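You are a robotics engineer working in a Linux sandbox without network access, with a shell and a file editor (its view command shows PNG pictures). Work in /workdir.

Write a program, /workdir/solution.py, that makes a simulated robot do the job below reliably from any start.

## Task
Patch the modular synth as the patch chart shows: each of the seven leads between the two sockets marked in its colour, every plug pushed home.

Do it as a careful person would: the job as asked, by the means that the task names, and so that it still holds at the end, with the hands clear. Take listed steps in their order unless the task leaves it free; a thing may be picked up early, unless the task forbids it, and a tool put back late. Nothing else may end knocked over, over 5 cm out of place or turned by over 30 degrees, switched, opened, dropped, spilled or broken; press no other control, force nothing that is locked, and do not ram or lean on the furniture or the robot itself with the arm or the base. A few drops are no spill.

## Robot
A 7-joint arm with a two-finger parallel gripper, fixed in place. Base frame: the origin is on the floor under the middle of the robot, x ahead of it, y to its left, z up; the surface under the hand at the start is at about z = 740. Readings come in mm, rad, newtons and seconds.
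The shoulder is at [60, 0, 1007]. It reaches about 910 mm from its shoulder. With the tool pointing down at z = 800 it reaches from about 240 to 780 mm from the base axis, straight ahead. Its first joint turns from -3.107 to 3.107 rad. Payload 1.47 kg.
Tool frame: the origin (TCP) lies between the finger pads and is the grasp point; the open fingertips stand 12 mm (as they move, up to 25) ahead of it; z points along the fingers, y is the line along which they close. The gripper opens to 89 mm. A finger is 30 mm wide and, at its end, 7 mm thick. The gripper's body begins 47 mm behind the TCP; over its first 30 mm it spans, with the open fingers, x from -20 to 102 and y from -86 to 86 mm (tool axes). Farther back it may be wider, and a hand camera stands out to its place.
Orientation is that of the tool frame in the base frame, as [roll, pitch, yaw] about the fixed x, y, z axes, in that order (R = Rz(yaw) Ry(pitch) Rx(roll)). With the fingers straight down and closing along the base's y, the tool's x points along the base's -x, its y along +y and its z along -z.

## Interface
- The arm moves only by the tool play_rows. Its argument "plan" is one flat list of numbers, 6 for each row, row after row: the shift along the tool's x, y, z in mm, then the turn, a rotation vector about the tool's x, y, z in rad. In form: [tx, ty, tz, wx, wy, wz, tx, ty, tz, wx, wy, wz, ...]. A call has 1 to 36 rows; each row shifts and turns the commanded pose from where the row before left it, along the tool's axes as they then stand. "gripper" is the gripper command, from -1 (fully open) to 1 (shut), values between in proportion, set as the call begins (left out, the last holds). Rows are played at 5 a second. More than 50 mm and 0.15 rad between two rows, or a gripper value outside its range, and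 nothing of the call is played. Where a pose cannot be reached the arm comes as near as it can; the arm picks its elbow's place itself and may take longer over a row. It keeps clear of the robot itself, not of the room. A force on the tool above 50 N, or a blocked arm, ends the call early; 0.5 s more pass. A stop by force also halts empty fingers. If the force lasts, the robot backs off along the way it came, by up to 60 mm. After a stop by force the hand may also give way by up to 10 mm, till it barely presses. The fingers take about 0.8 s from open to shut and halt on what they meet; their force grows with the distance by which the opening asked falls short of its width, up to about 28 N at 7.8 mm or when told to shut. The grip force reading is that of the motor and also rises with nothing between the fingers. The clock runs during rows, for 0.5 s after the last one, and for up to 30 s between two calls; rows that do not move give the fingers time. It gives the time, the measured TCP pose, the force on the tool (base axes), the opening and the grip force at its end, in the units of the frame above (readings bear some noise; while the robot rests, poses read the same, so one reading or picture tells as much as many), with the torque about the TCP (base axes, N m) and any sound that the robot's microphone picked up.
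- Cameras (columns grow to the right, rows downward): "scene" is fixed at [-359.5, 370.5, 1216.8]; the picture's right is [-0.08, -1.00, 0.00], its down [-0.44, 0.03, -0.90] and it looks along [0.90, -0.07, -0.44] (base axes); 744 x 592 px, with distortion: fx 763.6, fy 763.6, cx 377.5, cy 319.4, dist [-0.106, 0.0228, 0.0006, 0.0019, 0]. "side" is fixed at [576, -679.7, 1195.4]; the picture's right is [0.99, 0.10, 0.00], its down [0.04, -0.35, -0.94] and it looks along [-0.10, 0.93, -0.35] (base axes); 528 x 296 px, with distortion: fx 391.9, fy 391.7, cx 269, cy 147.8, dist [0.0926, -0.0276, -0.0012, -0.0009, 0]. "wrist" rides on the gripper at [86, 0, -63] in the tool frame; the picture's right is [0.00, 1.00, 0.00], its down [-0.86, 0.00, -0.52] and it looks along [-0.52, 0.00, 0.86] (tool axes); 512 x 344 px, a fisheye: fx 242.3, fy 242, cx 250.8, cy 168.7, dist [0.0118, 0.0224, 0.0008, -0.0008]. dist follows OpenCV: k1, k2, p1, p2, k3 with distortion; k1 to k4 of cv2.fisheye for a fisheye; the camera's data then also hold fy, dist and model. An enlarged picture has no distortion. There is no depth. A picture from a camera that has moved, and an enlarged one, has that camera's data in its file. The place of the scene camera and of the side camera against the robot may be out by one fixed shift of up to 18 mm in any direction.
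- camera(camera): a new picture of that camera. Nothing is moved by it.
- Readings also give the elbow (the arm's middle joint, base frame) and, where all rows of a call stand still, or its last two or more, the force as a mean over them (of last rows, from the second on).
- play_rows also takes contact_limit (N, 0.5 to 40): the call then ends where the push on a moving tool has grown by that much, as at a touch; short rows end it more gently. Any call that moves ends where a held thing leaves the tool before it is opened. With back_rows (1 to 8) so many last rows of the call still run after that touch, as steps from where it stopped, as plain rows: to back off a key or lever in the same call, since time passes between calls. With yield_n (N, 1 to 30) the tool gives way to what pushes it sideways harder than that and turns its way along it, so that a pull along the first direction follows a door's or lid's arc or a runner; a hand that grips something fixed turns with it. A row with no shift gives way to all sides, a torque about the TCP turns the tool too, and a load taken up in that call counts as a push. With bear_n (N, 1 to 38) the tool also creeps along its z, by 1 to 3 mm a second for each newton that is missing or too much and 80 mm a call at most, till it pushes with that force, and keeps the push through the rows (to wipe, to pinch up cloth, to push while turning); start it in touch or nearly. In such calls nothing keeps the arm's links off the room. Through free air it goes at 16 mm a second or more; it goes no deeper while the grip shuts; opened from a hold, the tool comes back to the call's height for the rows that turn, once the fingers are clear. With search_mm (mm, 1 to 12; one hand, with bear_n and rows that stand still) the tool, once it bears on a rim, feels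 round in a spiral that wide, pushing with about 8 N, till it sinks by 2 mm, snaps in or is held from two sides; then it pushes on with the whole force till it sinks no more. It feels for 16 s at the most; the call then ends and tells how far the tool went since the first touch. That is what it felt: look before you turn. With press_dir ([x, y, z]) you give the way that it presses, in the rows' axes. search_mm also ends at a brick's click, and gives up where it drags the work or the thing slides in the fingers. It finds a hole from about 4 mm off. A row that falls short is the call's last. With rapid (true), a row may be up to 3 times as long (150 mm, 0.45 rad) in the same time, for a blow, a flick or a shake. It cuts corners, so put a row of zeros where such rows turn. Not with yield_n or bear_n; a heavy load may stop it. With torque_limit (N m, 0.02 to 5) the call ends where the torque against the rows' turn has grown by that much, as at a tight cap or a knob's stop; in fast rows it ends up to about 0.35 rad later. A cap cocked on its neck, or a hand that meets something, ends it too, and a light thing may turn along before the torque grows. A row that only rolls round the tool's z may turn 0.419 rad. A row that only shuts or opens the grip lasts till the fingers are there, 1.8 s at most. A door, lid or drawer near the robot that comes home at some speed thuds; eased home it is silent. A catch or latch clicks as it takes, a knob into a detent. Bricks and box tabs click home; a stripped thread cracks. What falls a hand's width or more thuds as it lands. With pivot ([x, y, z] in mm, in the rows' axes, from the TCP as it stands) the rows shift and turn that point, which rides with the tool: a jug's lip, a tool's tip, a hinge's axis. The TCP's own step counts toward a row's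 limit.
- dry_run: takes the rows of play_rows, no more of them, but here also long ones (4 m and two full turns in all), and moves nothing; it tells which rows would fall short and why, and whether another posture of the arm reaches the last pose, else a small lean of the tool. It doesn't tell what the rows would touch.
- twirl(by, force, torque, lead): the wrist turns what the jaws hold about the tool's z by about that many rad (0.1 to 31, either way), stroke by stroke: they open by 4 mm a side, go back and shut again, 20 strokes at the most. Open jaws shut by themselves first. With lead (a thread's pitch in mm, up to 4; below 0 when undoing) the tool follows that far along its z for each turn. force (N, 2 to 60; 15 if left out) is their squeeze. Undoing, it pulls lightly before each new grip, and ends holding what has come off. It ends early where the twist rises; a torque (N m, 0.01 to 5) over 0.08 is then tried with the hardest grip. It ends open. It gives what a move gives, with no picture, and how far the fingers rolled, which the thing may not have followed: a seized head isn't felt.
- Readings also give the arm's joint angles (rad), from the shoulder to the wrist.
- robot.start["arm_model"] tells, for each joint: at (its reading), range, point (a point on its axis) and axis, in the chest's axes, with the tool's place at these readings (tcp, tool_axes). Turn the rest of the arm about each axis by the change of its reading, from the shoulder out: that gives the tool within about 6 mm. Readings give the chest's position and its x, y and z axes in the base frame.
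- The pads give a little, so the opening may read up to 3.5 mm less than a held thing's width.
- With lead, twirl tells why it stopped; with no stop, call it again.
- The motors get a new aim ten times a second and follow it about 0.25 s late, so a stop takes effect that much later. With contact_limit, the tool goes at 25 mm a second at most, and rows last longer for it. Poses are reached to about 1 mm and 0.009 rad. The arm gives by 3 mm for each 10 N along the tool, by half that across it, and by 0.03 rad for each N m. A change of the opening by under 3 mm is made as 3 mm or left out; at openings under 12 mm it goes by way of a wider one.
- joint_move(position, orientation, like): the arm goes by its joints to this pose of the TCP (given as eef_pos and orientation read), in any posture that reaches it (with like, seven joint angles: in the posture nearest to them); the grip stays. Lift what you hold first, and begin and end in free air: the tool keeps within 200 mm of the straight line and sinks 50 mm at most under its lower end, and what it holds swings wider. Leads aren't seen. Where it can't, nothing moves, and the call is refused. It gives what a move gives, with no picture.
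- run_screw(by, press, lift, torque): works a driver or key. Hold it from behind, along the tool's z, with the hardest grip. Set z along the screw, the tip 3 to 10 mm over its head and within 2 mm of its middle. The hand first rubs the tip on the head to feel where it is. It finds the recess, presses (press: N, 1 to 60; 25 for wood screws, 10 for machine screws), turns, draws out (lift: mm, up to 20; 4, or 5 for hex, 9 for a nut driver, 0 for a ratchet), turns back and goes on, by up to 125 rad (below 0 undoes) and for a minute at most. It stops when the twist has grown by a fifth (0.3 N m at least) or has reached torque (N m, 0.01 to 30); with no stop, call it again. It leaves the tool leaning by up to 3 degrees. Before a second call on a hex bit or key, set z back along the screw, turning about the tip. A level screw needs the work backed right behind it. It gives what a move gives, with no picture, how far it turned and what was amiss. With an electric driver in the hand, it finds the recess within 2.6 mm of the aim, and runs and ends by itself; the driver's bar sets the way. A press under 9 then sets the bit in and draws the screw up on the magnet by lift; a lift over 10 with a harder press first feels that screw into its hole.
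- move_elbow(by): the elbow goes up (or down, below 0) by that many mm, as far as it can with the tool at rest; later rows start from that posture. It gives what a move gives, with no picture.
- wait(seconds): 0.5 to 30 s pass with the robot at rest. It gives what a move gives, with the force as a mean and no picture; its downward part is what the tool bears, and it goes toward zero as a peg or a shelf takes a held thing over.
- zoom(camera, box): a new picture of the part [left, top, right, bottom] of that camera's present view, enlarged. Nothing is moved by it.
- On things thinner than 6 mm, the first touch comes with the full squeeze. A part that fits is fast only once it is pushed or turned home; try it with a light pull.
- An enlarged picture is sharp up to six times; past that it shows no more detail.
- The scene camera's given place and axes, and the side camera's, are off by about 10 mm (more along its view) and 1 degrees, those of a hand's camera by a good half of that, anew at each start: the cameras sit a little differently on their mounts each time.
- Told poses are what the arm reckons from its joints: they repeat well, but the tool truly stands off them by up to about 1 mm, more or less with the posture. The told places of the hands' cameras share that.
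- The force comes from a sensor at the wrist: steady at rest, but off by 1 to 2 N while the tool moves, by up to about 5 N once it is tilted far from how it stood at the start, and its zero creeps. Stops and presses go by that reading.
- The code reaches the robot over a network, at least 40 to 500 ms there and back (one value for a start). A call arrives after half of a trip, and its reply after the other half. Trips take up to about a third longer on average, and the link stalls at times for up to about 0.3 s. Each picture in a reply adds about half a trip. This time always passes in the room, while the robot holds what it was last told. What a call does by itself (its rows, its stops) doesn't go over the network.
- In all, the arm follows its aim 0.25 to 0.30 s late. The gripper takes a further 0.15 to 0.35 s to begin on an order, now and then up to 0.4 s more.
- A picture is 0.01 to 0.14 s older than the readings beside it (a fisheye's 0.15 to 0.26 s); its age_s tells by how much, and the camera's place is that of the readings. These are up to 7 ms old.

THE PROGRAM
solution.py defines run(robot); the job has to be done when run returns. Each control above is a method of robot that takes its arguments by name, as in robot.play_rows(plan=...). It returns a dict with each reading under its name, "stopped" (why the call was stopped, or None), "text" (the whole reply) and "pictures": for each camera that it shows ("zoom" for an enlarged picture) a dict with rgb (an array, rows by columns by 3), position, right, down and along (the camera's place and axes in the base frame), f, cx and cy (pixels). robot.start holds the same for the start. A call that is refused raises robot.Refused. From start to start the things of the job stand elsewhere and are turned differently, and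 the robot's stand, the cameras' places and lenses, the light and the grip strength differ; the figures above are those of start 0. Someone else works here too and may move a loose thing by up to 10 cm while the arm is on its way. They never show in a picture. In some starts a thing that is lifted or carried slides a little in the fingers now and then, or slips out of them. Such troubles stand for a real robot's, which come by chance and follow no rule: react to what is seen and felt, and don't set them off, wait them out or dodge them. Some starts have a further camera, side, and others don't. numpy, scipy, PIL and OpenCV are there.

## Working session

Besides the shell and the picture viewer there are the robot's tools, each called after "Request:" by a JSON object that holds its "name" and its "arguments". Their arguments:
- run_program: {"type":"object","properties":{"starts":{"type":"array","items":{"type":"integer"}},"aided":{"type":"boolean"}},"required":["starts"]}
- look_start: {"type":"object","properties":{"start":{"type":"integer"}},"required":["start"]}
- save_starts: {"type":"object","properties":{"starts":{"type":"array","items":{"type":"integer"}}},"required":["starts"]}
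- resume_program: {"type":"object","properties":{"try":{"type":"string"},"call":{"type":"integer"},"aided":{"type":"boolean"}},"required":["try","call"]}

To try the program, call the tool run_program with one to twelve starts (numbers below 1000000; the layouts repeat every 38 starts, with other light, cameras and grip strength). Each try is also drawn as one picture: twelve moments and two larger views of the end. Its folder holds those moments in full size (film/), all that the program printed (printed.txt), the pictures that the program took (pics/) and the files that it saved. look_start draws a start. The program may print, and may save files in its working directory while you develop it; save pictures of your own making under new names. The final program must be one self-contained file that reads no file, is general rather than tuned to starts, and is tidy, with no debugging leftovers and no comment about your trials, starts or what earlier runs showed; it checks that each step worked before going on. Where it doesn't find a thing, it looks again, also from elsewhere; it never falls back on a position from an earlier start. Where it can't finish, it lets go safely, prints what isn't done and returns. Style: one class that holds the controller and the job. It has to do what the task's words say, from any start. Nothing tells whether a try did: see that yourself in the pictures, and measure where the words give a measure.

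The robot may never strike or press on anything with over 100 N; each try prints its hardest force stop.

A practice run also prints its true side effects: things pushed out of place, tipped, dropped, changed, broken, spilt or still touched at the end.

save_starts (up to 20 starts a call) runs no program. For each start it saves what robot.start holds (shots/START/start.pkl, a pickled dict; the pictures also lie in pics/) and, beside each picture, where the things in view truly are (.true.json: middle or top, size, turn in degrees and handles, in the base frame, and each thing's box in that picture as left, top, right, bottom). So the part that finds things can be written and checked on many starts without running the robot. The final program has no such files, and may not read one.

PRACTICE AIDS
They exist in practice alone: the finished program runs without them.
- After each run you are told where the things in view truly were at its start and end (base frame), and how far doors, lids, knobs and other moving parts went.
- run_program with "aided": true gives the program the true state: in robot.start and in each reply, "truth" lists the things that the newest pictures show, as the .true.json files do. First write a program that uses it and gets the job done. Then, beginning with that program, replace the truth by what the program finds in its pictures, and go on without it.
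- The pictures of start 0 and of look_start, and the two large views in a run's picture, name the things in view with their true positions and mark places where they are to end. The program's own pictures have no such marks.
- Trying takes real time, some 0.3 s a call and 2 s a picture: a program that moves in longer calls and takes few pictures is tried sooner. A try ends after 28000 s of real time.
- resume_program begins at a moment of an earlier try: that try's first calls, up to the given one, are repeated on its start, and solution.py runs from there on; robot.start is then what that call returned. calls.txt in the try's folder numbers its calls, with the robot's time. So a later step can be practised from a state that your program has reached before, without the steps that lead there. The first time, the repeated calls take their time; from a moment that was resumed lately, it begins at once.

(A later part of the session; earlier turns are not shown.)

```bash
cd /workdir && cat src/25_chart.py src/40_room.py src/45_grips.py
```

```text
# ---------------------------------------------------------------- reading the chart

def chart_frame(synth, u, v, yaw, height=CHART_HEIGHT, lean=CHART_LEAN):
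    right = turn(UP * yaw) @ synth.R[:, 0]
    return Frame(synth.out([u, v, height - PANEL_HEIGHT]),
                 axes(np.cross(right, UP) * np.cos(lean) + UP * np.sin(lean), right))


def find_chart(view, synth):
    """The frame of the chart behind the synth, and how well its drawing fits (up to 1)."""
    grey = cv2.GaussianBlur(np.log(view.rgb.astype(np.float32).mean(-1) + 20), (0, 0), 1.2)
    cell = 4.0
    us, vs, wide = np.arange(-184, 185, cell), np.arange(-48, 97, cell), np.arange(-520, 521, cell)
    drawing = np.minimum(stripes(*np.meshgrid(us, vs), PANEL_V), 0).astype(np.float32)
    best = -1, None
    for yaw in np.radians(np.arange(-36, 37, 4)):
        for v in np.arange(150, 360, 12):
            frame = chart_frame(synth, 0, v, yaw)
            strip = view.sample(plane_grid(frame, wide * CHART_SCALE, vs * CHART_SCALE), grey)[0]
            fits = cv2.matchTemplate(strip, drawing, cv2.TM_CCOEFF_NORMED)[0]
            along = (wide[fits.argmax()] - us[0]) * CHART_SCALE
            if fits.max() > best[0]:
                best = fits.max(), (along * np.cos(yaw), v + along * np.sin(yaw), yaw, CHART_HEIGHT, CHART_LEAN)

    def misfit(x):
        frame = chart_frame(synth, *(best[1] + x * [8, 8, 0.04, 5, 0.03]))
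        seen = view.sample(plane_grid(frame, us * CHART_SCALE, vs * CHART_SCALE), grey)[0]
        return 0.002 * (x[3:] ** 2).sum() - np.corrcoef(seen.ravel(), drawing.ravel())[0, 1]

    fit = optimize.minimize(misfit, np.zeros(5), method="Nelder-Mead",
                            options={"initial_simplex": np.vstack([np.zeros(5), np.eye(5)]), "xatol": 0.03})
    return chart_frame(synth, *(best[1] + fit.x * [8, 8, 0.04, 5, 0.03])), -fit.fun


def patch_colour(view, frame, place, half):
    span = np.linspace(-half, half, 7)
    values, valid = view.sample(plane_grid(Frame(frame.out(place), frame.R), span, span))
    return np.median(values.reshape(-1, 3), 0) if valid.all() else np.full(3, np.nan)


def light_grey(view, frame, scale=1.0):
    """The colour of the light modules, on the synth or on its drawing."""
    places = [socket_place((0, column)) + [side, 0, 0] for column in LIGHT_COLUMNS for side in (-12, 12)]
    return np.nanmedian([patch_colour(view, frame, place * scale, 2) for place in places], 0)


def read_chart(view, chart):
    """The sockets marked in each colour."""
    grey = light_grey(view, chart, CHART_SCALE)
    marked = {}
    for socket in SOCKETS:
        colour = patch_colour(view, chart, socket_place(socket) * CHART_SCALE, 2) / grey
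        name = max(COLOURS, key=lambda name: unit(COLOURS[name]) @ unit(colour))
        if colour.max() > 0.7 * max(COLOURS[name]):
            marked.setdefault(name, []).append(socket)
    return marked


# ---------------------------------------------------------------- keeping clear of the room

def box_points(low, high, step):
    """Points all over the faces of a box."""
    ticks = [np.linspace(a, b, int(np.ceil((b - a) / step)) + 1) for a, b in zip(low, high)]
    points = np.stack(np.meshgrid(*ticks), -1).reshape(-1, 3)
    return points[((points == low) | (points == high)).any(1)]


def box_distance(points, low, high):
    out = np.maximum(np.subtract(low, points), np.subtract(points, high))
    return np.linalg.norm(np.maximum(out, 0), axis=-1) + np.minimum(out.max(-1), 0)


def hand_outline(opening):
    """Points on the hand, in the tool frame, and the room that each should have."""
    half = opening / 2
    fingers = np.vstack([box_points((-15, half, -10), (15, half + 8, CORNER[2]), 10),
                         box_points((-11, half, -25), (11, half + 16, 12), 16)])
    body = np.vstack([box_points(low, high, 22) for low, high in (
        ((-14, -max(54, half + 42), -75), (14, max(54, half + 42), -30)),
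        ((-22, -53, -70), (22, 53, -42)), ((-32, -53, -110), (32, 53, -70)),
        ((-39, -50, -180), (39, 50, -110)), ((-58, -22, -122), (-30, 22, -72)),
        ((40, -8, -122), (72, 8, -90)))])
    camera = CAMERA + box_points((-14, -14, -27), (14, 14, 0), 14) @ turn([0, CAMERA_TILT, 0]).T
    points = np.vstack([fingers, fingers * [1, -1, 1], body, camera])
    return points, np.where(np.arange(len(points)) < 2 * len(fingers), 0.0, 3.0)


def link_spheres(joint_points, tool_places):
    """Centres of spheres of LINK_RADIUS that cover forearm and wrist."""
    elbow, wrist, flange = joint_points[:, 3], joint_points[:, 5], joint_points[:, 6]
    back = unit(flange - tool_places)
    return np.stack([elbow + (wrist - elbow) * share for share in (0.3, 0.55, 0.8, 1.0)]
                    + [flange + back * 50, flange + back * 95], 1)


@dataclass
class Room:
    """What stands in the way: table, synth, chart, standing plugs and the unknown to the sides."""
    synth: Frame
    chart: Frame
    column: np.ndarray
    plugs: tuple = ()
    edge: Frame = None

    def distance(self, points, near=None):
        """How far points are from all but the table; around `near` nothing unknown stands."""
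        local = self.synth.into(points)
        gap = np.minimum(box_distance(local, (-CASE_U, CASE_V[0], -99), (CASE_U, CASE_V[1], 0)),
                         box_distance(local, (-170, KNOB_V - 12, 0), (170, KNOB_V + 12, 20)))
        gap = np.minimum(gap, box_distance(self.chart.into(points), *CHART_BOX) - 6)
        gap = np.minimum(gap, np.maximum(np.linalg.norm(points[..., :2] - self.column[:2], axis=-1) - 55,
                                         points[..., 2] - self.column[2] - 55))
        for socket in self.plugs:
            off = local - socket_place(socket)
            radial = np.linalg.norm(off[..., :2], axis=-1) - BARREL_RADIUS
            gap = np.minimum(gap, np.maximum(radial, off[..., 2] - PLUG_BACK - 4))
        aside = np.maximum(WORK_U - np.abs(local[..., 0]), points[..., 2] - TABLE - UNKNOWN_HEIGHT)
        if near is not None:
            aside = np.maximum(aside, 115 - np.linalg.norm((points - near)[..., :2], axis=-1))
        return np.minimum(np.minimum(gap, aside), WORK_V - local[..., 1])

    def clearance(self, poses, opening, spheres=None, near=None):
        """The room to spare at each pose, for the hand and, if given, for the links' spheres."""
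        outline, room = hand_outline(opening)
        points = np.array([pose.out(outline) for pose in poses])
        gap = (np.minimum(self.distance(points, near), points[..., 2] - TABLE + 4) - room).min(1)
        if spheres is not None:
            links = np.minimum(self.distance(spheres, near), spheres[..., 2] - TABLE)
            gap = np.minimum(gap, links.min(1) - LINK_RADIUS)
        return gap

    def from_loops(self, poses):
        """How far the hand is, at each pose, from where the cords of the standing plugs may loop."""
        outline = hand_outline(GAP)[0][::3]
        local = self.synth.into([pose.out(outline) for pose in poses])
        gap = np.full(len(poses), 200.0)
        for socket in self.plugs:
            radial = np.linalg.norm((local - socket_place(socket))[..., :2], axis=-1)
            gap = np.minimum(gap, np.maximum(radial - LOOP_RADIUS, local[..., 2] - LOOP_HEIGHT).min(1))
        return gap

    def on_table(self, points):
        """How far places are within the free part of the table."""
        level = points * [1, 1, 0] + UP * (TABLE + 45)
        return np.minimum(self.distance(level), self.edge.into(level)[..., 1])

    def hides(self, eye, point):
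        line = point + np.linspace(0.06, 1, 40)[:, None] * (eye - point)
        return self.distance(line, point).min() < 0


def glide(start, goal, count=None):
    """Poses straight from start to goal, so many or a row apart."""
    twist = turn_between(start.R, goal.R)
    count = count or int(max(np.linalg.norm(goal.p - start.p) / 45, np.linalg.norm(twist) / 0.135)) + 1
    return [Frame(start.p + (goal.p - start.p) * share, turn(twist * share) @ start.R)
            for share in np.arange(1, count + 1) / count]


def rows_along(start, poses):
    rows = []
    for pose in poses:
        rows.append(np.r_[start.into(pose.p), turn_between(start.R, pose.R) @ start.R])
        start = pose
    return rows


class Litter:
    """A map of where each lead was last seen to lie on the table."""
    CELL, LOW, HIGH = 4.0, np.array([-200.0, -800.0]), np.array([900.0, 800.0])

    def __init__(self):
        columns, rows = ((self.HIGH - self.LOW) / self.CELL).astype(int)
        self.maps = {colour: np.zeros((rows, columns), bool) for colour in COLOURS}

    def note(self, view, grey):
        grid = plane_grid(upright(0, 0, TABLE + 3, 0), *(np.arange(low, high, self.CELL)
                                                         for low, high in zip(self.LOW, self.HIGH)))
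        rgb, valid = view.sample(grid)
        valid &= rgb.sum(-1) > 0.33 * grey.sum()
        for colour, like in view.likes.items():
            self.maps[colour][valid] = view.sample(grid, cv2.dilate(like, np.ones((3, 3))))[0][valid] > 0.6

    def bends_left(self, colour, plug):
        """Whether, looking the way its pin points, more of a plug's lead lies to its left than to its right."""
        offsets = self.LOW + self.CELL * np.argwhere(self.maps[colour])[:, ::-1] - plug.middle[:2]
        near = offsets[np.linalg.norm(offsets, axis=1) < 180]
        return (near @ np.cross(UP, plug.a)[:2]).sum() > 0

    def at(self, points, but):
        """Whether any lead but one lies at these points."""
        others = np.any([seen for colour, seen in self.maps.items() if colour != but], 0)
        cells = np.round((points[..., :2] - self.LOW) / self.CELL).astype(int)
        return others[np.clip(cells[..., 1], 0, len(others) - 1), np.clip(cells[..., 0], 0, others.shape[1] - 1)]


# ---------------------------------------------------------------- grips

def lowest_corner(pose):
    """The height of the lowest corner of the fingertips, opened for a plug."""
    return pose.out([[x, y * (GAP / 2 + 7), CORNER[2]] for x in (-15, 15) for y in (-1, 1)])[:, 2].min()


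@dataclass(frozen=True)
class Grip:
    """How the hand holds a barrel: at an angle to it, the camera on the pin's side (1) or the cord's."""
    angle: float
    side: int
    along: float
    roll: float = 0.0

    @property
    def for_plugging(self):
        return replace(self, roll=0.0) in PLUGGING

    def down(self, plug):
        return turn(plug.a * self.roll) @ unit(plug.a * plug.a[2] - UP)

    def on(self, plug):
        """The hand's pose: the fingertips' lowest corner so far along the plug, past its axis or on the table."""
        eased = Plug(plug.p, unit(plug.a * [1, 1, 0.5])) if plug.on_table else plug
        down, c, s = self.down(eased), np.cos(self.angle), np.sin(self.angle)
        R = axes(eased.a * c + down * s, self.side * (eased.a * s - down * c))
        corner = CORNER * [self.side * (1 if c >= 0 else -1), 1, 1]
        pose = Frame(plug.behind(self.along) + GRIP_DEPTH * down - R @ corner, R)
        if plug.on_table:
            return pose.shifted(UP * (TABLE + BARREL_RADIUS - GRIP_DEPTH - lowest_corner(pose)))
        return pose

    def before(self, plug):
        """The pose from which the hand takes a last look and closes in."""
        pose = self.on(plug)
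        return pose.shifted(-45 * pose.R[:, 2] - 10 * self.down(plug))


def centred(angle):
    """How far along a plug the fingertips' lowest corner is when the pads are centred on its barrel."""
    slope = np.tan(angle)
    return BARREL_LENGTH / 2 + np.clip(GRIP_DEPTH * (slope - 1 / slope) / 2, -15, 15)


PLUGGING = [Grip(np.radians(angle), -1, 28.0) for angle in (75, 79, 68)]


AS_TAKEN = Plug(np.array([-13.5, 0.0, 28.5]), np.array([-np.sin(PLUGGING[0].angle), 0.0, np.cos(PLUGGING[0].angle)]))


def presenting(held, tip, camera):
    """The hand's pose, at this heading, in which a held plug stands upright with its tip at a place."""
    R = leaning(camera, min(np.arccos(held.a[2]), FLATTEST))
    R = turn(heading(camera) * (np.cross(R @ held.a, -UP) @ heading(camera))) @ R
    return Frame(tip - R @ held.tip, R)


def carrying(held, middle, camera):
    """The hand's pose, at this heading, in which a held plug lies level about a place."""
    R = leaning(camera, np.arccos(held.a[2]) - np.pi / 2)
    return Frame(middle - R @ held.middle, R)


def pushing(shoulder, camera):
    """The hand's pose with the fingers' lower edges just behind the barrel of a standing plug."""
    R = leaning(camera, PLUGGING[0].angle)
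    return Frame(shoulder + UP * (BARREL_LENGTH + 4) - R @ LEDGE, R)


def grips_on(plug):
    """Grips for plugging, and others by which a plug can only be moved about, each with what speaks against it."""
    rolls = np.radians([0, -8, 8] if plug.on_table else [0, -15, 15, -35, 35, -60, 60, -90, 90])
    grips = list(zip((0.0, 0.3, 0.5), PLUGGING)) + [
        (3 + 0.8 * np.cos(angle) ** 2 + 0.04 * shift, Grip(angle, side, centred(angle) + shift))
        for angle, shift, side in product(np.radians([45, 60, 75, 89, 105, 120, 135]), (0, 7), (1, -1))]
    return [(cost + abs(roll) * (5 if plug.on_table else 0.4), replace(grip, roll=roll))
            for (cost, grip), roll in product(grips, rolls)]


def underfoot(views, pose):
    """How much of any lead lies where the fingers of this pose come down."""
    x, y = np.meshgrid(np.linspace(-15, 15, 11), [-19, -15, -11.5, -8.5, 8.5, 11.5, 15, 19])
    ends = pose.out(np.stack([x, y, np.full_like(x, CORNER[2])], -1)).reshape(-1, 3)
    lowest = ends[:, 2].min()
    backs = ends[ends[:, 2] < lowest + 1] - np.array([3, 6, 9, 12])[:, None, None] * pose.R[:, 2]
    points = np.vstack([ends, *backs])
    points = points[points[:, 2] < lowest + 6] * [1, 1, 0] + UP * (lowest + 3)
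    seen = [np.max([view.sample(points[None], like)[0] for like in view.likes.values()], 0) for view in views]
    return np.sqrt(6 * np.min(seen, 0).mean())


def lead_order(patch):
    """The leads in an order that fills a back socket, where possible, before the one in front of it."""
    order, left = [], dict(patch)
    while left:
        waiting = {socket for pair in left.values() for socket in pair}
        order.append(min(left, key=lambda name: (
            sum((1, column) in waiting - set(left[name]) for row, column in left[name] if row == 0),
            -sum(row for row, _ in left[name]), min(column for _, column in left[name]))))
        del left[order[-1]]
    return order
```

```bash
cd /workdir && cat src/60_job.py src/62_find.py
```

```text
# ---------------------------------------------------------------- the controller and the job

class Failed(Exception):
    """A step did not work."""


class NoWay(Failed):
    """A move was not begun, for want of reach or room."""


class Patcher:
    def __init__(self, robot):
        self.robot = robot
        self.chain = Chain.of(robot.start)
        self.bias = np.zeros(3)
        self.held = None
        self.grip = None
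        self.heard = ""
        self.note(robot.start)
        self.wrist = View.of(robot.start["pictures"]["wrist"])
        self.eye = Frame(self.tool.into(self.wrist.frame.p), self.tool.R.T @ self.wrist.frame.R)
        self.mount = np.zeros(6)
        self.room = None
        self.sightings = []
        self.grey = None
        self.patch = {}
        self.hints = {colour: [] for colour in COLOURS}
        self.litter = Litter()
        self.seated = set()
        self.random = np.random.default_rng(0)
        self.doubt = 0.0
        self.missed = []

    # ------------------------------------------------------------ moving

    def note(self, reply):
        self.reply = reply
        self.tool = Frame(reply["eef_pos"] + self.bias,
                          Rotation.from_euler("xyz", reply["orientation"]).as_matrix())
        self.joints = np.array(reply["joint angles"], float)
        self.force = np.array(reply["wrist_force"], float)
        self.opening = reply["gripper_width"]
        self.heard += reply.get("heard", "")
        if self.held and self.opening < 2:
            raise Failed("the plug slipped out of the fingers")

    def play(self, rows, opening=None, **options):
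        """Play rows; returns why they were stopped, if they were."""
        if opening is not None and abs(opening - self.opening) > 1.5:
            options["gripper"] = float(np.clip(1 - opening / 44.5, -1, 1))
        for first in range(0, len(rows), 36):
            self.note(self.robot.play_rows(plan=np.ravel(rows[first:first + 36]).tolist(), **options))
            if self.reply["stopped"]:
                return self.reply["stopped"]
        return None

    def follow(self, poses, still=0, **options):
        return self.play(rows_along(self.tool, poses) + [np.zeros(6)] * still, **options)

    def shift(self, by, **options):
        return self.follow(glide(self.tool, self.tool.shifted(by)), **options)

    def nudge(self, goal, tolerance):
        """Correct the tool's pose until it is within a tolerance of a goal close by."""
        for _ in range(3):
            if self.follow(glide(self.tool, goal), 2):
                raise Failed(self.reply["stopped"])
            off = np.linalg.norm(self.tool.out(CORNER) - goal.out(CORNER))
            if off < tolerance:
                break
        if off > tolerance + 3 or np.linalg.norm(turn_between(self.tool.R, goal.R)) > 0.05:
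            raise Failed("the arm fell short of its pose")

    def feel(self, way, length, limit=3.0, step=1.0):
        """Go straight on in small steps; returns whether something was touched."""
        count = max(1, int(np.ceil(length / step)))
        return bool(self.play([np.r_[way @ self.tool.R * length / count, 0, 0, 0]] * count, contact_limit=limit))

    def spare(self, postures, opening, near=None):
        """The room to spare for hand and links in each of these postures."""
        places, facings, points, spins = self.chain.forward(postures)
        return np.minimum(self.room.clearance([Frame(*pose) for pose in zip(places, facings)], opening,
                                              link_spheres(points, places), near),
                          self.chain.from_mast(points, spins)[0] + 18)

    def stops_along(self, track, opening, near, needs):
        """Few places on a track between which the joints can go straight, or None if it isn't clear.

        `needs` is the room wanted from solid things and from loops of cord; near the ends, less will do.
        """
        def gaps(postures):
            return np.column_stack([self.spare(postures, opening, near), self.room.from_loops(self.chain.poses(postures))])

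        places, ends, stops = self.chain.forward(track)[0], gaps(track[[0, -1]]) - [3, 15], [0]
        while stops[-1] < len(track) - 1:
            for k in range(len(track) - 1, stops[-1], -3):
                line = np.linspace(track[stops[-1]], track[k], k - stops[-1] + 1)
                at = self.chain.forward(line)[0]
                off = np.linalg.norm(at[:, None] - places, axis=-1)
                if off.min(1).max() > (25 if self.held else 80) or at[:, 2].min() < at[[0, -1], 2].min() - 25:
                    continue
                if (gaps(line) >= np.minimum((ends + 0.12 * off[:, [0, -1], None]).min(1), needs)).all():
                    stops.append(k)
                    break
            else:
                return None
        return stops[1:]

    def hop(self, pose, posture):
        """Go by the joints to a pose; returns whether the robot found a way."""
        try:
            self.note(self.robot.joint_move(position=(pose.p - self.bias).tolist(), like=posture.tolist(),
                                            orientation=Rotation.from_matrix(pose.R).as_euler("xyz").tolist()))
        except self.robot.Refused:
            return False
        if self.reply["stopped"]:
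            raise Failed(self.reply["stopped"])
        return True

    def go_along(self, track, stops, goal):
        """Hop from stop to stop, in shorter hops where the robot finds no way; returns whether it got there."""
        poses, at = self.chain.poses(track[:-1]) + [goal], 0
        while stops:
            if not self.hop(poses[stops[0]], track[stops[0]]):
                if stops[0] - at > 3:
                    stops = [(at + stops[0]) // 2] + stops
                    continue
                if not self.held or np.abs(track[at:stops[0] + 1, 5]).min() < 0.5:
                    return False
                self.nudge(poses[stops[0]], 10)
            at, *stops = stops
        return True

    def tracks_to(self, goal, tethered, like):
        """Tracks from here to a pose, the likeliest first."""
        like, pull = (self.joints, 0.4 if tethered else 0.08) if like is None else (like, 1.0)
        last, cost = self.chain.postures([goal], like, pull)
        if np.isfinite(cost[0]):
            for height, radius in product((0, 50, 100), (0, 1)) if tethered else product((0, 70, 150, 260), (0, 1, 470)):
                yield self.chain.sweep(self.joints, last[0], height, radius)
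                if height == radius == 0:
                    tracks, follows = self.chain.trace(self.joints[None], [glide(self.tool, goal, 24)])
                    if follows[0] and self.chain.strain(tracks[0, -1:])[0] < cost + 0.5:
                        yield tracks[0]

    def travel(self, goal, opening=None, near=None, tethered=False, like=None):
        """Go through free air to a pose, in an easy posture or in one like a given one."""
        width, tried = max(self.opening, opening or 0), []
        for needs in ((18, 0), (8, 0), (8, -np.inf), (0, -np.inf)):
            for k, track in enumerate(self.tracks_to(goal, tethered, like)):
                stops = None if k in tried else self.stops_along(track, width, near, needs)
                if stops and self.go_along(track, stops, goal):
                    if opening is not None and abs(opening - self.opening) > 1.5:
                        self.play([np.zeros(6)] * 4, opening)
                    return
                if stops:
                    tried.append(k)
                    break
        raise NoWay("there is no clear way")

    # ------------------------------------------------------------ looking

    def eye_pose(self, target, distance, R, slant=0.3):
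        """The pose with this orientation whose camera sees the target, past the fingertips."""
        return Frame(target - R @ (self.eye.p + distance * np.array([-np.sin(slant), 0, np.cos(slant)])), R)

    def picture(self, target, radius):
        """An enlarged picture of what lies around a target; the tool's reading is tied to the camera's."""
        told = Frame(self.tool.out(self.eye.p), self.tool.R @ self.eye.R)
        camera = mounted(replace(self.wrist, frame=told), self.mount)
        size = np.array(camera.rgb.shape[1::-1])
        middle = np.clip(camera.project(target), 20, size - 20)
        half = max(22.0, camera.focal[0] * np.arctan2(radius, np.linalg.norm(target - camera.frame.p)))
        reach = np.minimum([half, 0.7 * half], np.minimum(middle, size - middle))
        box = np.round(np.r_[middle - reach, middle + reach]).astype(int).tolist()
        view = View.of(self.robot.zoom(camera="wrist", box=box)["pictures"]["zoom"])
        R = view.frame.R @ self.eye.R.T
        self.tool = Frame(view.frame.p - R @ self.eye.p, R)
        self.bias = self.tool.p - self.reply["eef_pos"]
        view = mounted(view, self.mount)
        if self.grey is not None:
            view.likes = likenesses(view, self.grey)
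        return view

    def view_from(self, pose, target, radius, opening=None):
        self.travel(pose, opening, near=target)
        self.play([np.zeros(6)])
        return self.picture(target, radius)

    def look_at(self, target, distance, radius, unlike=(), opening=None):
        """Look down on a place from an easy pose that is unlike those of some earlier views."""
        outward = np.cross(-UP, unit(target * [1, 1, 0]))[:2]
        poses = [self.eye_pose(target, distance, from_stance(np.r_[outward * lean, camera]))
                 for camera in stance(self.tool.R)[2] + np.radians(np.arange(0, 360, 30))
                 for lean in (-0.2, 0.0, 0.25, 0.5)]
        postures, cost = self.chain.postures(poses)
        cost[self.spare(postures, max(self.opening, opening or 0), target) < 20] = np.inf
        cost += np.maximum(0, -self.room.from_loops(poses)) / 20
        for k, pose in enumerate(poses):
            eye = pose.out(self.eye.p)
            sight = unit(eye - target)
            cost[k] += (0.15 * np.abs(postures[k] - self.joints).max() + 2 * (1 - sight[2])
                        + 3 * self.room.hides(eye, target + UP * 8)
                        + sum(3 * max(0, 1 - np.linalg.norm(sight - unit(view.frame.p - target)) / 0.45)
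                              for view in unlike))
        for k in np.argsort(cost)[:4]:
            if np.isfinite(cost[k]):
                try:
                    view = self.view_from(poses[k], target, radius, opening)
                except Failed:
                    continue
                self.litter.note(view, self.grey)
                return view
        raise Failed("no pose to look from")

    # ------------------------------------------------------------ learning the scene

    def front_pose(self, target, distance, side, lean, slant):
        """A pose that sees the target from in front of the synth, turned so far to the side."""
        camera = bearing_of(-self.room.synth.R[:, 1]) + np.radians(side)
        return self.eye_pose(target, distance, leaning(camera, np.radians(lean)), slant)

    def sight_synth(self, view, reach):
        """Add the sockets in a view to the sightings, and fit synth and camera to all of these."""
        guess = synth_near(view, self.room.synth, reach)[0]
        found = find_sockets(view, guess, 10)
        if len(found) < 6:
            return False
        sightings = self.sightings + [(unmounted(view, self.mount), found)]
        synth, mount, misfit = fit_synth(sightings, self.room.synth if self.sightings else guess)
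        if misfit > 0.12:
            return False
        self.sightings, self.room.synth, self.mount = sightings, synth, mount
        return True

    def find_synth(self):
        """Find the synth in the pictures at hand, then by looking around, and fit it coarsely."""
        pictures = self.robot.start["pictures"]
        views = [View.of(pictures[name]) for name in ("scene", "wrist")]
        for bearing in (None, 0.0, 0.8, -0.8):
            if bearing is not None:
                self.travel(Frame(450 * heading(bearing) + UP * (TABLE + 380), leaning(bearing + 1.5, 0)))
                views = [View.of(self.robot.camera(camera=name)["pictures"][name]) for name in ("scene", "wrist")]
            for guess in synth_candidates(views, 2):
                self.room = Room(guess, chart_frame(guess, 0, 215, 0), self.chain.points[0])
                try:
                    view = self.view_from(self.front_pose(guess.p, 340, 60, -5, 0.3), guess.p, 240)
                except Failed:
                    continue
                self.sightings = []
                if self.sight_synth(view, 60):
                    self.grey = light_grey(view, self.room.synth)
                    return
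        raise Failed("the synth was not found")

    def read_patch(self):
        """Find the chart and read which two sockets each colour joins."""
        self.room.chart = chart_frame(self.room.synth, 0, 215, 0)
        for side, distance in ((15, 420), (0, 400), (-20, 380), (25, 380)):
            target = self.room.chart.p
            try:
                view = self.view_from(self.front_pose(target, distance, side, -42, 0.42), target, 310)
            except Failed:
                continue
            chart, fit = find_chart(view, self.room.synth)
            if fit > 0.55:
                self.room.chart = chart
                marked = read_chart(view, chart)
                if fit > 0.75 and len(marked) == len(COLOURS) and all(len(pair) == 2 for pair in marked.values()):
                    return marked
        raise Failed("the chart could not be read")

    def calibrate(self):
        """Look at the sockets from above and from poses like those of the work, to learn how the camera sits."""
        for u, distance, side, lean in ((40, 230, 90, 25), (-40, 230, -90, 25), (-90, 170, -30, -30),
                                        (0, 190, 25, -35), (90, 170, 35, -30)):
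            target = self.room.synth.out([u, 0, 0])
            with suppress(NoWay):
                view = self.view_from(self.front_pose(target, distance, side, lean, 0.42), target, 0.62 * distance)
                self.sight_synth(view, 30 if len(self.sightings) < 3 else 8)
        if len(self.sightings) < 4:
            raise Failed("the sockets could not be measured")

    # ------------------------------------------------------------ finding loose plugs

    def anchor(self, colour):
        """The back of the lead's plug that is in a socket already, or None."""
        for socket in self.patch[colour]:
            if socket in self.room.plugs:
                return self.room.synth.out(socket_place(socket) + UP * PLUG_BACK)
        return None

    def is_free(self, colour):
        return self.anchor(colour) is None

    def likely_place(self, colour):
        """Where a plug that was not found is likeliest to be."""
        if self.is_free(colour):
            cells = np.argwhere(self.litter.maps[colour])[:, ::-1]
            return np.r_[self.litter.LOW + self.litter.CELL * np.median(cells, 0), TABLE] if len(cells) else self.room.synth.p
        return self.anchor(colour) - 100 * self.room.synth.R[:, 1] - 60 * UP

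    def is_loose(self, colour, plug):
        """Whether a loose plug of this lead could be there."""
        u, v, _ = self.room.synth.into(plug.middle)
        anchor = self.anchor(colour)
        if anchor is not None and not 14 < np.linalg.norm((plug.middle - anchor)[:2]) < 380:
            return False
        return abs(u) < 480 and abs(v) < 330 and self.room.distance(plug.middle[None], plug.middle)[0] > -2

    def survey(self, places=((-290, -10), (0, -150), (290, -10)), distance=400):
        """Look over the table and note where each lead's plugs seem to be."""
        seen = {colour: [] for colour in COLOURS}
        for u, v in places:
            try:
                view = self.look_at(self.room.synth.out([u, v, -PANEL_HEIGHT]), distance, 0.72 * distance, opening=GAP)
            except Failed:
                continue
            for colour in COLOURS:
                for level in (TABLE, TABLE + PANEL_HEIGHT):
                    for score, plug in guess_plugs([view], colour, [level + BARREL_RADIUS], [0.0], 6):
                        hidden = self.room.hides(view.frame.p, plug.middle)
                        on_top = self.room.distance(plug.middle[None] - UP * 20, plug.middle)[0] < 10
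                        if score > 0.4 and self.is_loose(colour, plug) and not hidden and (level == TABLE or on_top):
                            seen[colour].append((score - 0.2 * (level > TABLE), plug.middle))
        for colour, spots in seen.items():
            self.hints[colour] = []
            for _, place in sorted(spots, key=lambda spot: -spot[0]):
                if all(np.linalg.norm(place - other) > 70 for other in self.hints[colour]):
                    self.hints[colour].append(place)

    def plugs_near(self, colour, target):
        """The lead's loose plugs around a place, each with the two views that show it."""
        views = [self.look_at(target, 290, 150, opening=GAP)]
        for _ in range(2):
            views.append(self.look_at(target, 270, 140, views, GAP))
            found = []
            for pair in ([views[-1], earlier] for earlier in views[:-1]):
                for score, plug in guess_plugs(pair, colour, TABLE + np.arange(5.5, 90, 7),
                                               np.radians([-75, -50, -25, 0, 25]), 6):
                    if score > 0.45 and self.is_loose(colour, plug):
                        plug, share = fit_plug(pair, colour, plug)
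                        if plug.bottom < TABLE + 3:
                            plug, share = fit_plug(pair, colour, plug, resting_on(TABLE, 0.4, plug, 0.1), (1.5, 0.9))
                        if share > 0.6 and score + share > 1.35 and self.is_loose(colour, plug):
                            found.append((plug, pair))
            if found:
                return found
        return []

    def locate(self, colour):
        """Look for the lead's loose plugs where they were last, then all over the table."""
        for places in (None, ((0, -120), (-290, -10), (290, -10)), ((-170, 30), (170, 30), (-250, -170), (250, -170))):
            if places:
                self.survey(places)
            for target in self.hints[colour][:3]:
                try:
                    found = self.plugs_near(colour, target)
                except Failed:
                    continue
                if found:
                    self.hints[colour] = [found[0][0].middle]
                    return found
        return []
```

```bash
cd /workdir && cat src/64_take.py src/66_plug.py src/68_main.py
```

```text
    # ------------------------------------------------------------ taking a plug

    def awkwardness(self, poses, opening, near=None):
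        """The strain of the easiest posture at each pose; infinite where there is no room."""
        cost = np.full(len(poses), np.inf)
        free = np.flatnonzero(self.room.clearance(poses, opening, near=near) > 1) if poses else []
        if len(free):
            postures, strain = self.chain.postures([poses[k] for k in free])
            cost[free] = np.where(self.spare(postures, opening, near) > 1, strain, np.inf)
        return cost

    def best_grips(self, found):
        """The plugs found, with the grips on them that have room and are unlike those that missed, best first."""
        options = []
        for plug, views in found:
            grips = grips_on(plug)
            poses = [grip.on(plug) for _, grip in grips]
            strains = np.maximum(self.awkwardness(poses, GAP, plug.behind(60)),
                                 self.awkwardness([grip.before(plug) for _, grip in grips], GAP, plug.behind(60)))
            for (cost, grip), pose, strain in zip(grips, poses, strains):
                if strain < 3:
                    cost += strain + 3 * underfoot(views, pose) + 0.3 * (not plug.on_table)
                    cost += sum(2.2 * alike(pose, missed) for missed in self.missed)
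                    options.append((cost + min(self.doubt, 1) * self.random.random(), plug, grip))
        return [option[1:] for option in sorted(options, key=lambda option: option[0]) if option[0] < 7]

    def close_on(self, colour, plug, grip):
        """Close the fingers on a plug, given in the tool frame."""
        self.play([np.zeros(6)] * 2, opening=0)
        self.held, self.grip = Plug(plug.p * [1, 0, 1], unit(plug.a * [1, 0, 1])), grip
        if not 8.5 < self.opening < 12:
            raise Failed(f"the fingers did not close on the {colour} plug's barrel")

    def draw_near(self, options):
        """Go to before the first of some plugs and grips that there is a way to, and return these."""
        for plug, grip in options[:8]:
            with suppress(NoWay):
                self.travel(grip.before(plug), GAP, near=plug.behind(60))
                return plug, grip
        raise NoWay("there is no way to the plug")

    def seen_anew(self, colour, plug, spread):
        """A plug that the hand is near to, as it is seen now; it may have moved by about a spread."""
        view = self.picture(plug.middle, 42)
        prior = near_to(plug, view.frame.p, spread, 0.04 * spread)
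        seen, share = fit_plug([view], colour, plug, prior, (5.0, 2.5, 1.2))
        if share < 0.45 or np.linalg.norm(seen.middle - plug.middle) > 7 * spread:
            raise Failed(f"the {colour} plug is not where it was")
        return seen if seen.on_table == plug.on_table else Plug(seen.p * [1, 1, 0] + plug.p * UP, plug.a)

    def grasp(self, colour, plug, grip):
        """Close in on a plug, following it if it gives way; feel for what it lies on, and close the fingers on it."""
        self.play([np.zeros(6)])
        seen = self.seen_anew(colour, plug, 1.0)
        for _ in range(3):
            plug = seen
            pose, down = grip.on(plug), -UP if plug.on_table else grip.down(plug)
            self.nudge(pose.shifted(-16 * down), 1.5)
            self.shift(pose.p - 6 * down - self.tool.p, still=1)
            with suppress(Failed):
                seen = self.seen_anew(colour, plug, 2.0)
            if np.linalg.norm(seen.behind(20) - plug.behind(20)) < 2:
                break
        touched = self.feel(down, 9 if plug.on_table else 6, step=1.2)
        if (pose.p - self.tool.p) @ down > 3.2:
            raise Failed(f"the fingers met something beside the {colour} plug")
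        if touched:
            self.shift(-0.7 * down)
        self.close_on(colour, plug.into(pose), grip)

    def release(self):
        """Open the fingers and draw them back."""
        self.play([np.zeros(6)] * 3, opening=GAP)
        self.held = None
        self.follow(glide(self.tool, self.tool.shifted(UP * 16))
                    + glide(self.tool.shifted(UP * 16), self.tool.shifted(UP * 40 - 30 * self.tool.R[:, 2])))

    def holding_at(self, place, R):
        return Frame(place - R @ self.held.middle, R)

    def lift(self):
        self.shift(UP * 30 - 25 * self.tool.R[:, 2])

    def hoist(self):
        """Lift the whole lead by the held plug, and take it around the synth to its front."""
        synth, edge, R = self.room.synth, self.room.edge, leaning(stance(self.tool.R)[2], 0)
        above = self.tool.out(self.held.middle) * [1, 1, 0]
        above = above + edge.R[:, 1] * max(0, 90 - edge.into(above)[1])
        above = above * np.clip(np.linalg.norm(above), 290, 620) / np.linalg.norm(above) + UP * (TABLE + HANGING)
        self.travel(self.holding_at(above, R), near=self.tool.p)
        u, v, w = synth.into(above)
        if v > -90 and abs(u) > 150:
            with suppress(NoWay):
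                self.travel(self.holding_at(synth.out([np.sign(u) * max(abs(u), 250), -130, w]), R))

    def lay_out(self, landing, goal, R):
        """Let the other plug of a free lead come down at a landing, and draw the held one on toward a goal."""
        self.hoist()
        for share, height, pause in DESCENT:
            place = (landing + share * (goal - landing)) * [1, 1, 0] + UP * (TABLE + height)
            with suppress(NoWay):
                self.travel(self.holding_at(place, R), tethered=share > 0)
            if pause:
                self.note(self.robot.wait(seconds=pause))

    def handy_spot(self, colour):
        """A way for the held plug to lie, not far off, in which it can be taken for plugging."""
        synth, anchor, now = self.room.synth, self.anchor(colour), self.held.out_of(self.tool)
        u, v, angle = (ticks.ravel() for ticks in np.meshgrid(
            np.arange(-340, 341, 20), np.arange(-240, 81, 20), np.radians(np.arange(0, 360, 20))))
        p, a = synth.out(np.column_stack([u, v, 0 * u + BARREL_RADIUS - PANEL_HEIGHT])), way_of(angle, 0 * u)

        def around(alongs, acrosses):
            along, across = (ticks.reshape(-1, 1, 1) for ticks in np.meshgrid(alongs, acrosses))
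            return p - along * a + across * np.cross(UP, a)

        radii = np.hypot(p[:, 0], p[:, 1])
        costs = (12 * self.litter.at(around(np.arange(-10, 45, 6), np.arange(-21, 22, 6)), colour).mean(0)
                 + np.maximum(0, 45 - self.room.on_table(around([-10, 40], [0])).min(0)) / 8
                 + np.abs(radii - np.clip(radii, 330, 640)) / 30
                 + np.linalg.norm((p - now.p)[:, :2], axis=1) / 200 + self.doubt * self.random.random(len(p)))
        if anchor is None:
            costs += 1 - a @ now.a + np.maximum(0, 10 - self.room.on_table(around([90, 150], [-40, 40])).min(0)) / 15
        else:
            cord = p - PLUG_BACK * a - anchor
            length = np.linalg.norm(cord, axis=1)
            costs += np.abs(length - TETHER + 20) / 40 + 9 * (length > TETHER) + 1 - (unit(cord) * a).sum(1)
        best = np.argsort(costs)[:200]
        spots = [Plug(p[k], a[k]) for k in best]
        costs = costs[best] + sum(np.minimum(6, self.awkwardness([grip.on(spot) for spot in spots], GAP + 12))
                                  for grip in (PLUGGING[0], replace(self.grip, roll=0.0)))
        return spots[costs.argmin()]

    def lay_down(self, colour):
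        """Set the held plug down on a handy spot."""
        spot = self.handy_spot(colour)
        pose = replace(self.grip, roll=0.0).on(spot)
        if self.is_free(colour):
            self.travel(pose.shifted(UP * 45), near=self.tool.p, tethered=True)
        else:
            self.shift(UP * max(0, TABLE + 125 - self.tool.p[2]))
            self.travel(pose.shifted(UP * 90), tethered=True)
            self.travel(pose.shifted(UP * 25), tethered=True)
        self.hints[colour] = [spot.middle]
        self.follow(glide(self.tool, pose.shifted(UP * 6)))
        self.feel(-UP, 9, step=1.5)

    def tug(self, colour, target):
        """Take a lead by its cord, near a plug that the fingers cannot get at, and draw it out before the synth."""
        synth, anchor, views = self.room.synth, self.anchor(colour), []
        for _ in range(3):
            views.append(self.look_at(target, 300, 170, views, GAP))
        options = []
        for point, way in zip(*cord_points(views, colour)):
            tips = point * [1, 1, 0] + UP * max(point[2] - 8, TABLE + 1)
            for camera, roll in product(bearing_of(way) + np.array([0, np.pi]), (0, -0.25, 0.25)):
                R = turn(heading(camera) * roll) @ leaning(camera, 0)
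                pose = Frame(tips - R[:, 2] * CORNER[2], R)
                cost = np.linalg.norm(point - target) / 60 + 2 * abs(roll) + self.doubt * self.random.random()
                if anchor is None or np.linalg.norm(point - anchor) > 70:
                    options.append((cost, point, pose.shifted(UP * max(0, TABLE + 1 - lowest_corner(pose)))))
        costs = [cost for cost, _, _ in options] + self.awkwardness([pose for _, _, pose in options], GAP + 8, target)
        if not np.isfinite(costs).any():
            raise Failed(f"the {colour} lead cannot be reached")
        _, point, pose = options[costs.argmin()]
        self.travel(pose.shifted(-70 * pose.R[:, 2]), GAP, near=point)
        self.nudge(pose.shifted(-12 * pose.R[:, 2]), 2.0)
        self.feel(pose.R[:, 2], 13, step=1.5)
        self.play([np.zeros(6)] * 2, opening=0)
        local = synth.into(point)
        if anchor is None:
            goal = [np.clip(local[0], -200, 200), -170]
            self.travel(self.tool.shifted(UP * 240), near=point)
            self.travel(self.tool.shifted(synth.out([*goal, 0]) - synth.out([*local[:2], 0])), tethered=True)
        else:
            root = synth.into(anchor)[:2]
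            span = np.clip(np.linalg.norm(local[:2] - root), 150, 200)
            goal = root + span * unit(unit(local[:2] - root) + [0, -2.0])
            self.shift(UP * max(15, 45 - local[2]), contact_limit=4)
            self.shift(synth.out([*goal, 0]) - synth.out([*local[:2], 0]), contact_limit=4)
        if synth.into(self.tool.p)[1] < CASE_V[0] - 55:
            self.shift(UP * (TABLE + 18 - lowest_corner(self.tool)), contact_limit=4)
        self.hints[colour] = [self.tool.p * [1, 1, 0] + UP * TABLE]
        self.release()

    def take(self, colour):
        """Get a plug of this lead into the grip for plugging."""
        for _ in range(4):
            found = self.locate(colour)
            options = self.best_grips(found)
            if not options:
                self.tug(colour, found[0][0].back if found else self.likely_place(colour))
                continue
            plug, grip = self.draw_near(options)
            self.missed.append(grip.on(plug))
            self.grasp(colour, plug, grip)
            self.missed.pop()
            if self.grip.for_plugging:
                return
            self.lift()
            self.lay_down(colour)
            self.release()
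        raise Failed(f"the {colour} plug could not be taken")

    def check_held(self, spreads):
        """See how the held plug sits in the fingers now; returns whether it was seen."""
        guess = self.held.out_of(self.tool)
        plug, plain = fit_rims(self.picture(guess.behind(8), 22), guess, spreads)
        if plain > 0.5:
            self.held = plug.into(self.tool)
        return plain > 0.5

    # ------------------------------------------------------------ plugging in

    def stand_ups(self, held, place, camera, back):
        """Tracks that stand a level plug up, beginning so far before a socket's place; each with its cost."""
        level = carrying(held, place - back * heading(camera) + UP * 85, camera)
        raised, *onward = [presenting(held, place - min(back, ahead) * heading(camera) + UP * height, camera)
                           for ahead, height in ((60, 48), (0, 22), (0, 4 - DETENT))]
        (first, last), costs = self.chain.postures([level, raised])
        traced, follows = self.chain.trace(first[None], [glide(level, raised, 24)])
        for track, works in ((self.chain.sweep(first, last, 0, 0), np.isfinite(costs[1])), (traced[0], follows[0])):
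            rest, arrives = self.chain.trace(track[-1:], [onward])
            aside = np.cross(self.chain.forward(track)[0] - level.p, unit(raised.p - level.p))
            if np.isfinite(costs[0]) and works and arrives[0] and np.linalg.norm(aside, axis=1).max() < 20:
                tight = np.maximum(0, 3 - self.spare(np.vstack([track[::2], rest[0]]), NARROW).min())
                yield 0.3 * self.chain.strain(track)[0].max() + self.chain.strain(rest[0])[0].max() + tight, track

    def entry(self, socket, favoured):
        """The best way for the held plug into a socket, turned about so far to the side: the hand's heading and track."""
        place, ahead = self.room.synth.out(socket_place(socket)), bearing_of(self.room.synth.R[:, 1])
        options = []
        for side in SIDES:
            room = self.room.clearance([presenting(self.held, place - UP * (DETENT - 4), ahead + side)], NARROW)[0]
            cost = abs(side - favoured) + max(0, 6 - room) / 10 + self.doubt * self.random.random()
            options += [(cost + extra, ahead + side, back) for back, extra in ((120, 0), (70, 0.4), (20, 1.2)) if room > -2]
        least, best = 12, None
        for cost, camera, back in sorted(options):
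            if cost < least - 0.4:
                for strain, track in self.stand_ups(self.held, place, camera, back):
                    if cost + strain < least:
                        least, best = cost + strain, (camera, track)
        if best is None:
            raise NoWay("there is no room for the hand at the socket")
        return best

    def next_socket(self, colour, way):
        """The lead's next socket; its first plug goes where its cord then bends, this way, toward the other."""
        return min(set(self.patch[colour]) - set(self.room.plugs), key=lambda end: (way * end[1], -end[0]))

    def stand_up(self, track):
        """Go to the beginning of a track and along it; returns whether there was a way."""
        level, raised = self.chain.poses(track[[0, -1]])
        with suppress(NoWay):
            self.travel(level, tethered=True, like=track[0])
            stops = self.stops_along(track, self.opening, None, (-5, -np.inf)) or [len(track) - 1]
            return self.go_along(track, stops, raised)
        return False

    def bring(self, colour):
        """Take the held plug to above its socket; returns the socket and the hand's heading there."""
        synth, anchor = self.room.synth, self.anchor(colour)
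        way = 1 if self.litter.bends_left(colour, self.held.out_of(self.tool)) else -1
        socket = self.next_socket(colour, way)
        place, favoured = synth.out(socket_place(socket)), -way * ASKEW if anchor is None else 0.0
        self.lift()
        self.check_held((2.0, 1.0, 0.12))
        camera, track = self.entry(socket, favoured)
        if anchor is None:
            landing = synth.out([socket_place(socket)[0] + LANDING[0] * way, LANDING[1], -PANEL_HEIGHT])
            landing += self.room.edge.R[:, 1] * max(0, 35 - self.room.edge.into(landing)[1])
            self.lay_out(landing, place, self.chain.poses(track[:1])[0].R)
            self.hints[colour] = [(3 * landing + place) / 4]
        else:
            self.shift(UP * max(0, TABLE + 130 - self.tool.p[2]) + 30 * unit(anchor - self.tool.p))
        for _ in range(3):
            if self.stand_up(track):
                self.nudge(presenting(self.held, place + UP * 22, camera), 3.0)
                return socket, camera
            self.doubt += 0.7
            camera, track = self.entry(socket, favoured)
        raise NoWay("there is no way to the socket")

    def find_socket(self, socket):
        """Where a socket is, as seen between the fingers or else by the bare sockets around it."""
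        synth, bare = self.room.synth, set(SOCKETS) - set(self.room.plugs)
        place = synth.out(socket_place(socket))
        for radius, sockets in ((30, [socket]), (120, [other for other in bare if abs(other[1] - socket[1]) <= 3])):
            view = self.picture(place, radius)
            found = find_sockets(view, synth, 4, sockets, 3.5)
            if found:
                rays = view.rays(np.array(list(found.values())))
                seen = view.frame.p + rays * (place[2] - view.frame.p[2]) / rays[:, 2:]
                return place + np.median(seen - synth.out([socket_place(other) for other in found]), 0)
        raise Failed("no socket is seen")

    def depth_in(self, place):
        return place[2] - self.tool.out(self.held.tip)[2]

    def hover(self, tip, camera, tolerance):
        """Stand the held plug upright with its tip at a place close by."""
        pose = presenting(self.held, tip, camera)
        if not 0.9 < np.arccos(self.held.a[2]) < 1.5 or self.room.clearance([pose], self.opening)[0] < -3:
            raise Failed("the plug has turned in the fingers")
        self.nudge(pose, tolerance)

    def set_in(self, colour, socket, camera):
        """Set the held plug into a socket down to the detent, pecking where the hole is likeliest."""
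        self.check_held((1.5, 0.7, 0.08))
        self.hover(self.room.synth.out(socket_place(socket)) + UP * 11, camera, 2.0)
        place = self.find_socket(socket)
        self.check_held((1.0, 0.7, 0.08))
        along, across = np.meshgrid(np.arange(-5, 5.1, 0.25), np.arange(-3, 3.1, 0.25))
        holes = place + along[..., None] * heading(camera) + across[..., None] * heading(camera + np.pi / 2)
        belief = (1 + (along / 1.3) ** 2 + (across / 1.0) ** 2) ** -2
        for _ in range(10):
            best = np.unravel_index(cv2.GaussianBlur(belief, (0, 0), 2.5).argmax(), belief.shape)
            self.hover(holes[best] + UP * 2.5, camera, 0.4)
            self.feel(-UP, 8)
            for _ in range(2):
                self.feel(-UP, DETENT + 3 - self.depth_in(place), 8)
                self.check_held((0.7, 0.7, 0.05))
                if not RIM_DEPTH + 1 < self.depth_in(place) < DETENT - 2:
                    break
            if self.depth_in(place) > RIM_DEPTH + 1.7:
                return place
            sight = unit(self.held.tip - self.eye.p)
            slide = np.clip(self.depth_in(place) - RIM_DEPTH, -4, 4) / (self.tool.R @ sight)[2]
            self.held = Plug(self.held.p + slide * sight, self.held.a)
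            missed = np.linalg.norm((holes - self.tool.out(self.held.tip))[..., :2], axis=-1)
            belief *= 1 - 0.9 * np.exp(-missed ** 4)
            self.shift(UP * 5)
        raise Failed(f"the {colour} plug did not find its socket")

    def press(self, force, rocking=None):
        """Bear down on a plug, rocking it to and fro along a heading if one is given."""
        rows = np.zeros((6, 6))
        if rocking is not None:
            rows = np.outer([1, 1, -1, -1, -1, -1, 1, 1], np.r_[1.3 * heading(rocking) @ self.tool.R, 0, 0, 0])
        self.play(rows, bear_n=force, yield_n=6, press_dir=(-UP @ self.tool.R).tolist())

    def push_home(self, socket, place, camera):
        """Take a standing plug behind its barrel and push until it is down; returns whether it is."""
        self.held = None
        others = replace(self.room, plugs=set(self.room.plugs) - {socket})
        wide = next((gap for gap in (GAP + 4, GAP) if others.clearance([self.tool], gap)[0] > 3), NARROW)
        for height in PIN_LENGTH - DETENT + np.array([0, 3, 6]):
            self.play([np.zeros(6)] * 3, opening=wide)
            self.nudge(pushing(place + UP * height, camera), 0.8)
            self.play([np.zeros(6)] * 2, opening=0)
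            if self.opening < 9:
                break
        if self.opening < 2.5:
            self.forget(socket)
            raise Failed("the plug did not stay in its socket")
        self.heard = ""
        for force, rocking in ((14, None), (22, None), (30, None), (38, None), (38, camera)):
            self.press(force, rocking)
            down = self.tool.out(LEDGE)[2] < place[2] + BARREL_LENGTH + 2
            if down or "snap" in self.heard:
                self.press(max(force, 22))
                break
        home = "snap" in self.heard or (down and 5 < self.opening < 8.5)
        self.shift(UP * 0.2 * max(0, self.force[2]))
        self.play([np.zeros(6)] * 3, opening=wide)
        return home

    def forget(self, socket):
        """Note that a socket is bare again."""
        self.room.plugs = tuple(other for other in self.room.plugs if other != socket)
        self.seated.discard(socket)

    def withdraw(self):
        """Draw the open fingers back from the synth and tip them down, so that no cord stays on the hand."""
        back = -unit(self.tool.R[:, 2] * [1, 1, 0])
        self.shift(UP * 12 + 40 * back)
        for length, lean in ((65, 0.7), (45, 0.5)):
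            with suppress(NoWay):
                return self.travel(Frame(self.tool.p + length * back + UP * 30, leaning(bearing_of(-back), lean)),
                                   tethered=True)

    def plug_in(self, colour):
        """Put the next plug of a lead into its socket."""
        self.take(colour)
        socket, camera = self.bring(colour)
        place = self.set_in(colour, socket, camera)
        self.room.plugs += (socket,)
        if self.push_home(socket, place, camera) or self.push_home(socket, place, camera):
            self.seated.add(socket)
        self.withdraw()

    # ------------------------------------------------------------ the whole job

    def prepare(self):
        self.find_synth()
        self.patch = self.read_patch()
        self.calibrate()
        front = self.look_at(self.room.synth.out([0, -170, -PANEL_HEIGHT]), 400, 290)
        self.room.edge = find_edge(front, self.room.synth)
        self.survey()

    def let_go(self, colour):
        """After a step has failed: put down what is held, and lift the open hand clear."""
        if self.held and self.opening > 8:
            with suppress(Failed):
                self.shift(UP * 20)
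                self.lay_down(colour)
        self.held = None
        self.hints[colour].insert(0, self.tool.out(CORNER) * [1, 1, 0] + UP * TABLE)
        self.release()

    def patch_lead(self, colour, failures):
        """Plug in what is loose of a lead, until so many steps have failed."""
        self.doubt, self.missed = 0.0, []
        while failures and not set(self.patch[colour]) <= set(self.room.plugs):
            try:
                self.plug_in(colour)
                self.doubt, self.missed = 0.0, []
            except Failed as trouble:
                print(f"{colour} lead: {trouble}")
                self.let_go(colour)
                self.doubt += 0.5
                failures -= 1

    def undone(self):
        return [colour for colour in COLOURS if colour not in self.patch or not set(self.patch[colour]) <= self.seated]

    def park(self):
        """Take the empty hand up and away from the leads."""
        with suppress(Failed):
            self.look_at(self.room.synth.out([0, -120, 0]), 420, 250)

    def work(self):
        try:
            self.prepare()
            for _ in range(2):
                for colour in lead_order(self.patch):
                    self.patch_lead(colour, 6)
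        except Failed as trouble:
            print(trouble)
        if self.room:
            self.park()
        print("Not done: " + ", ".join(self.undone()) if self.undone() else "All seven leads are patched.")


def run(robot):
    Patcher(robot).work()
```

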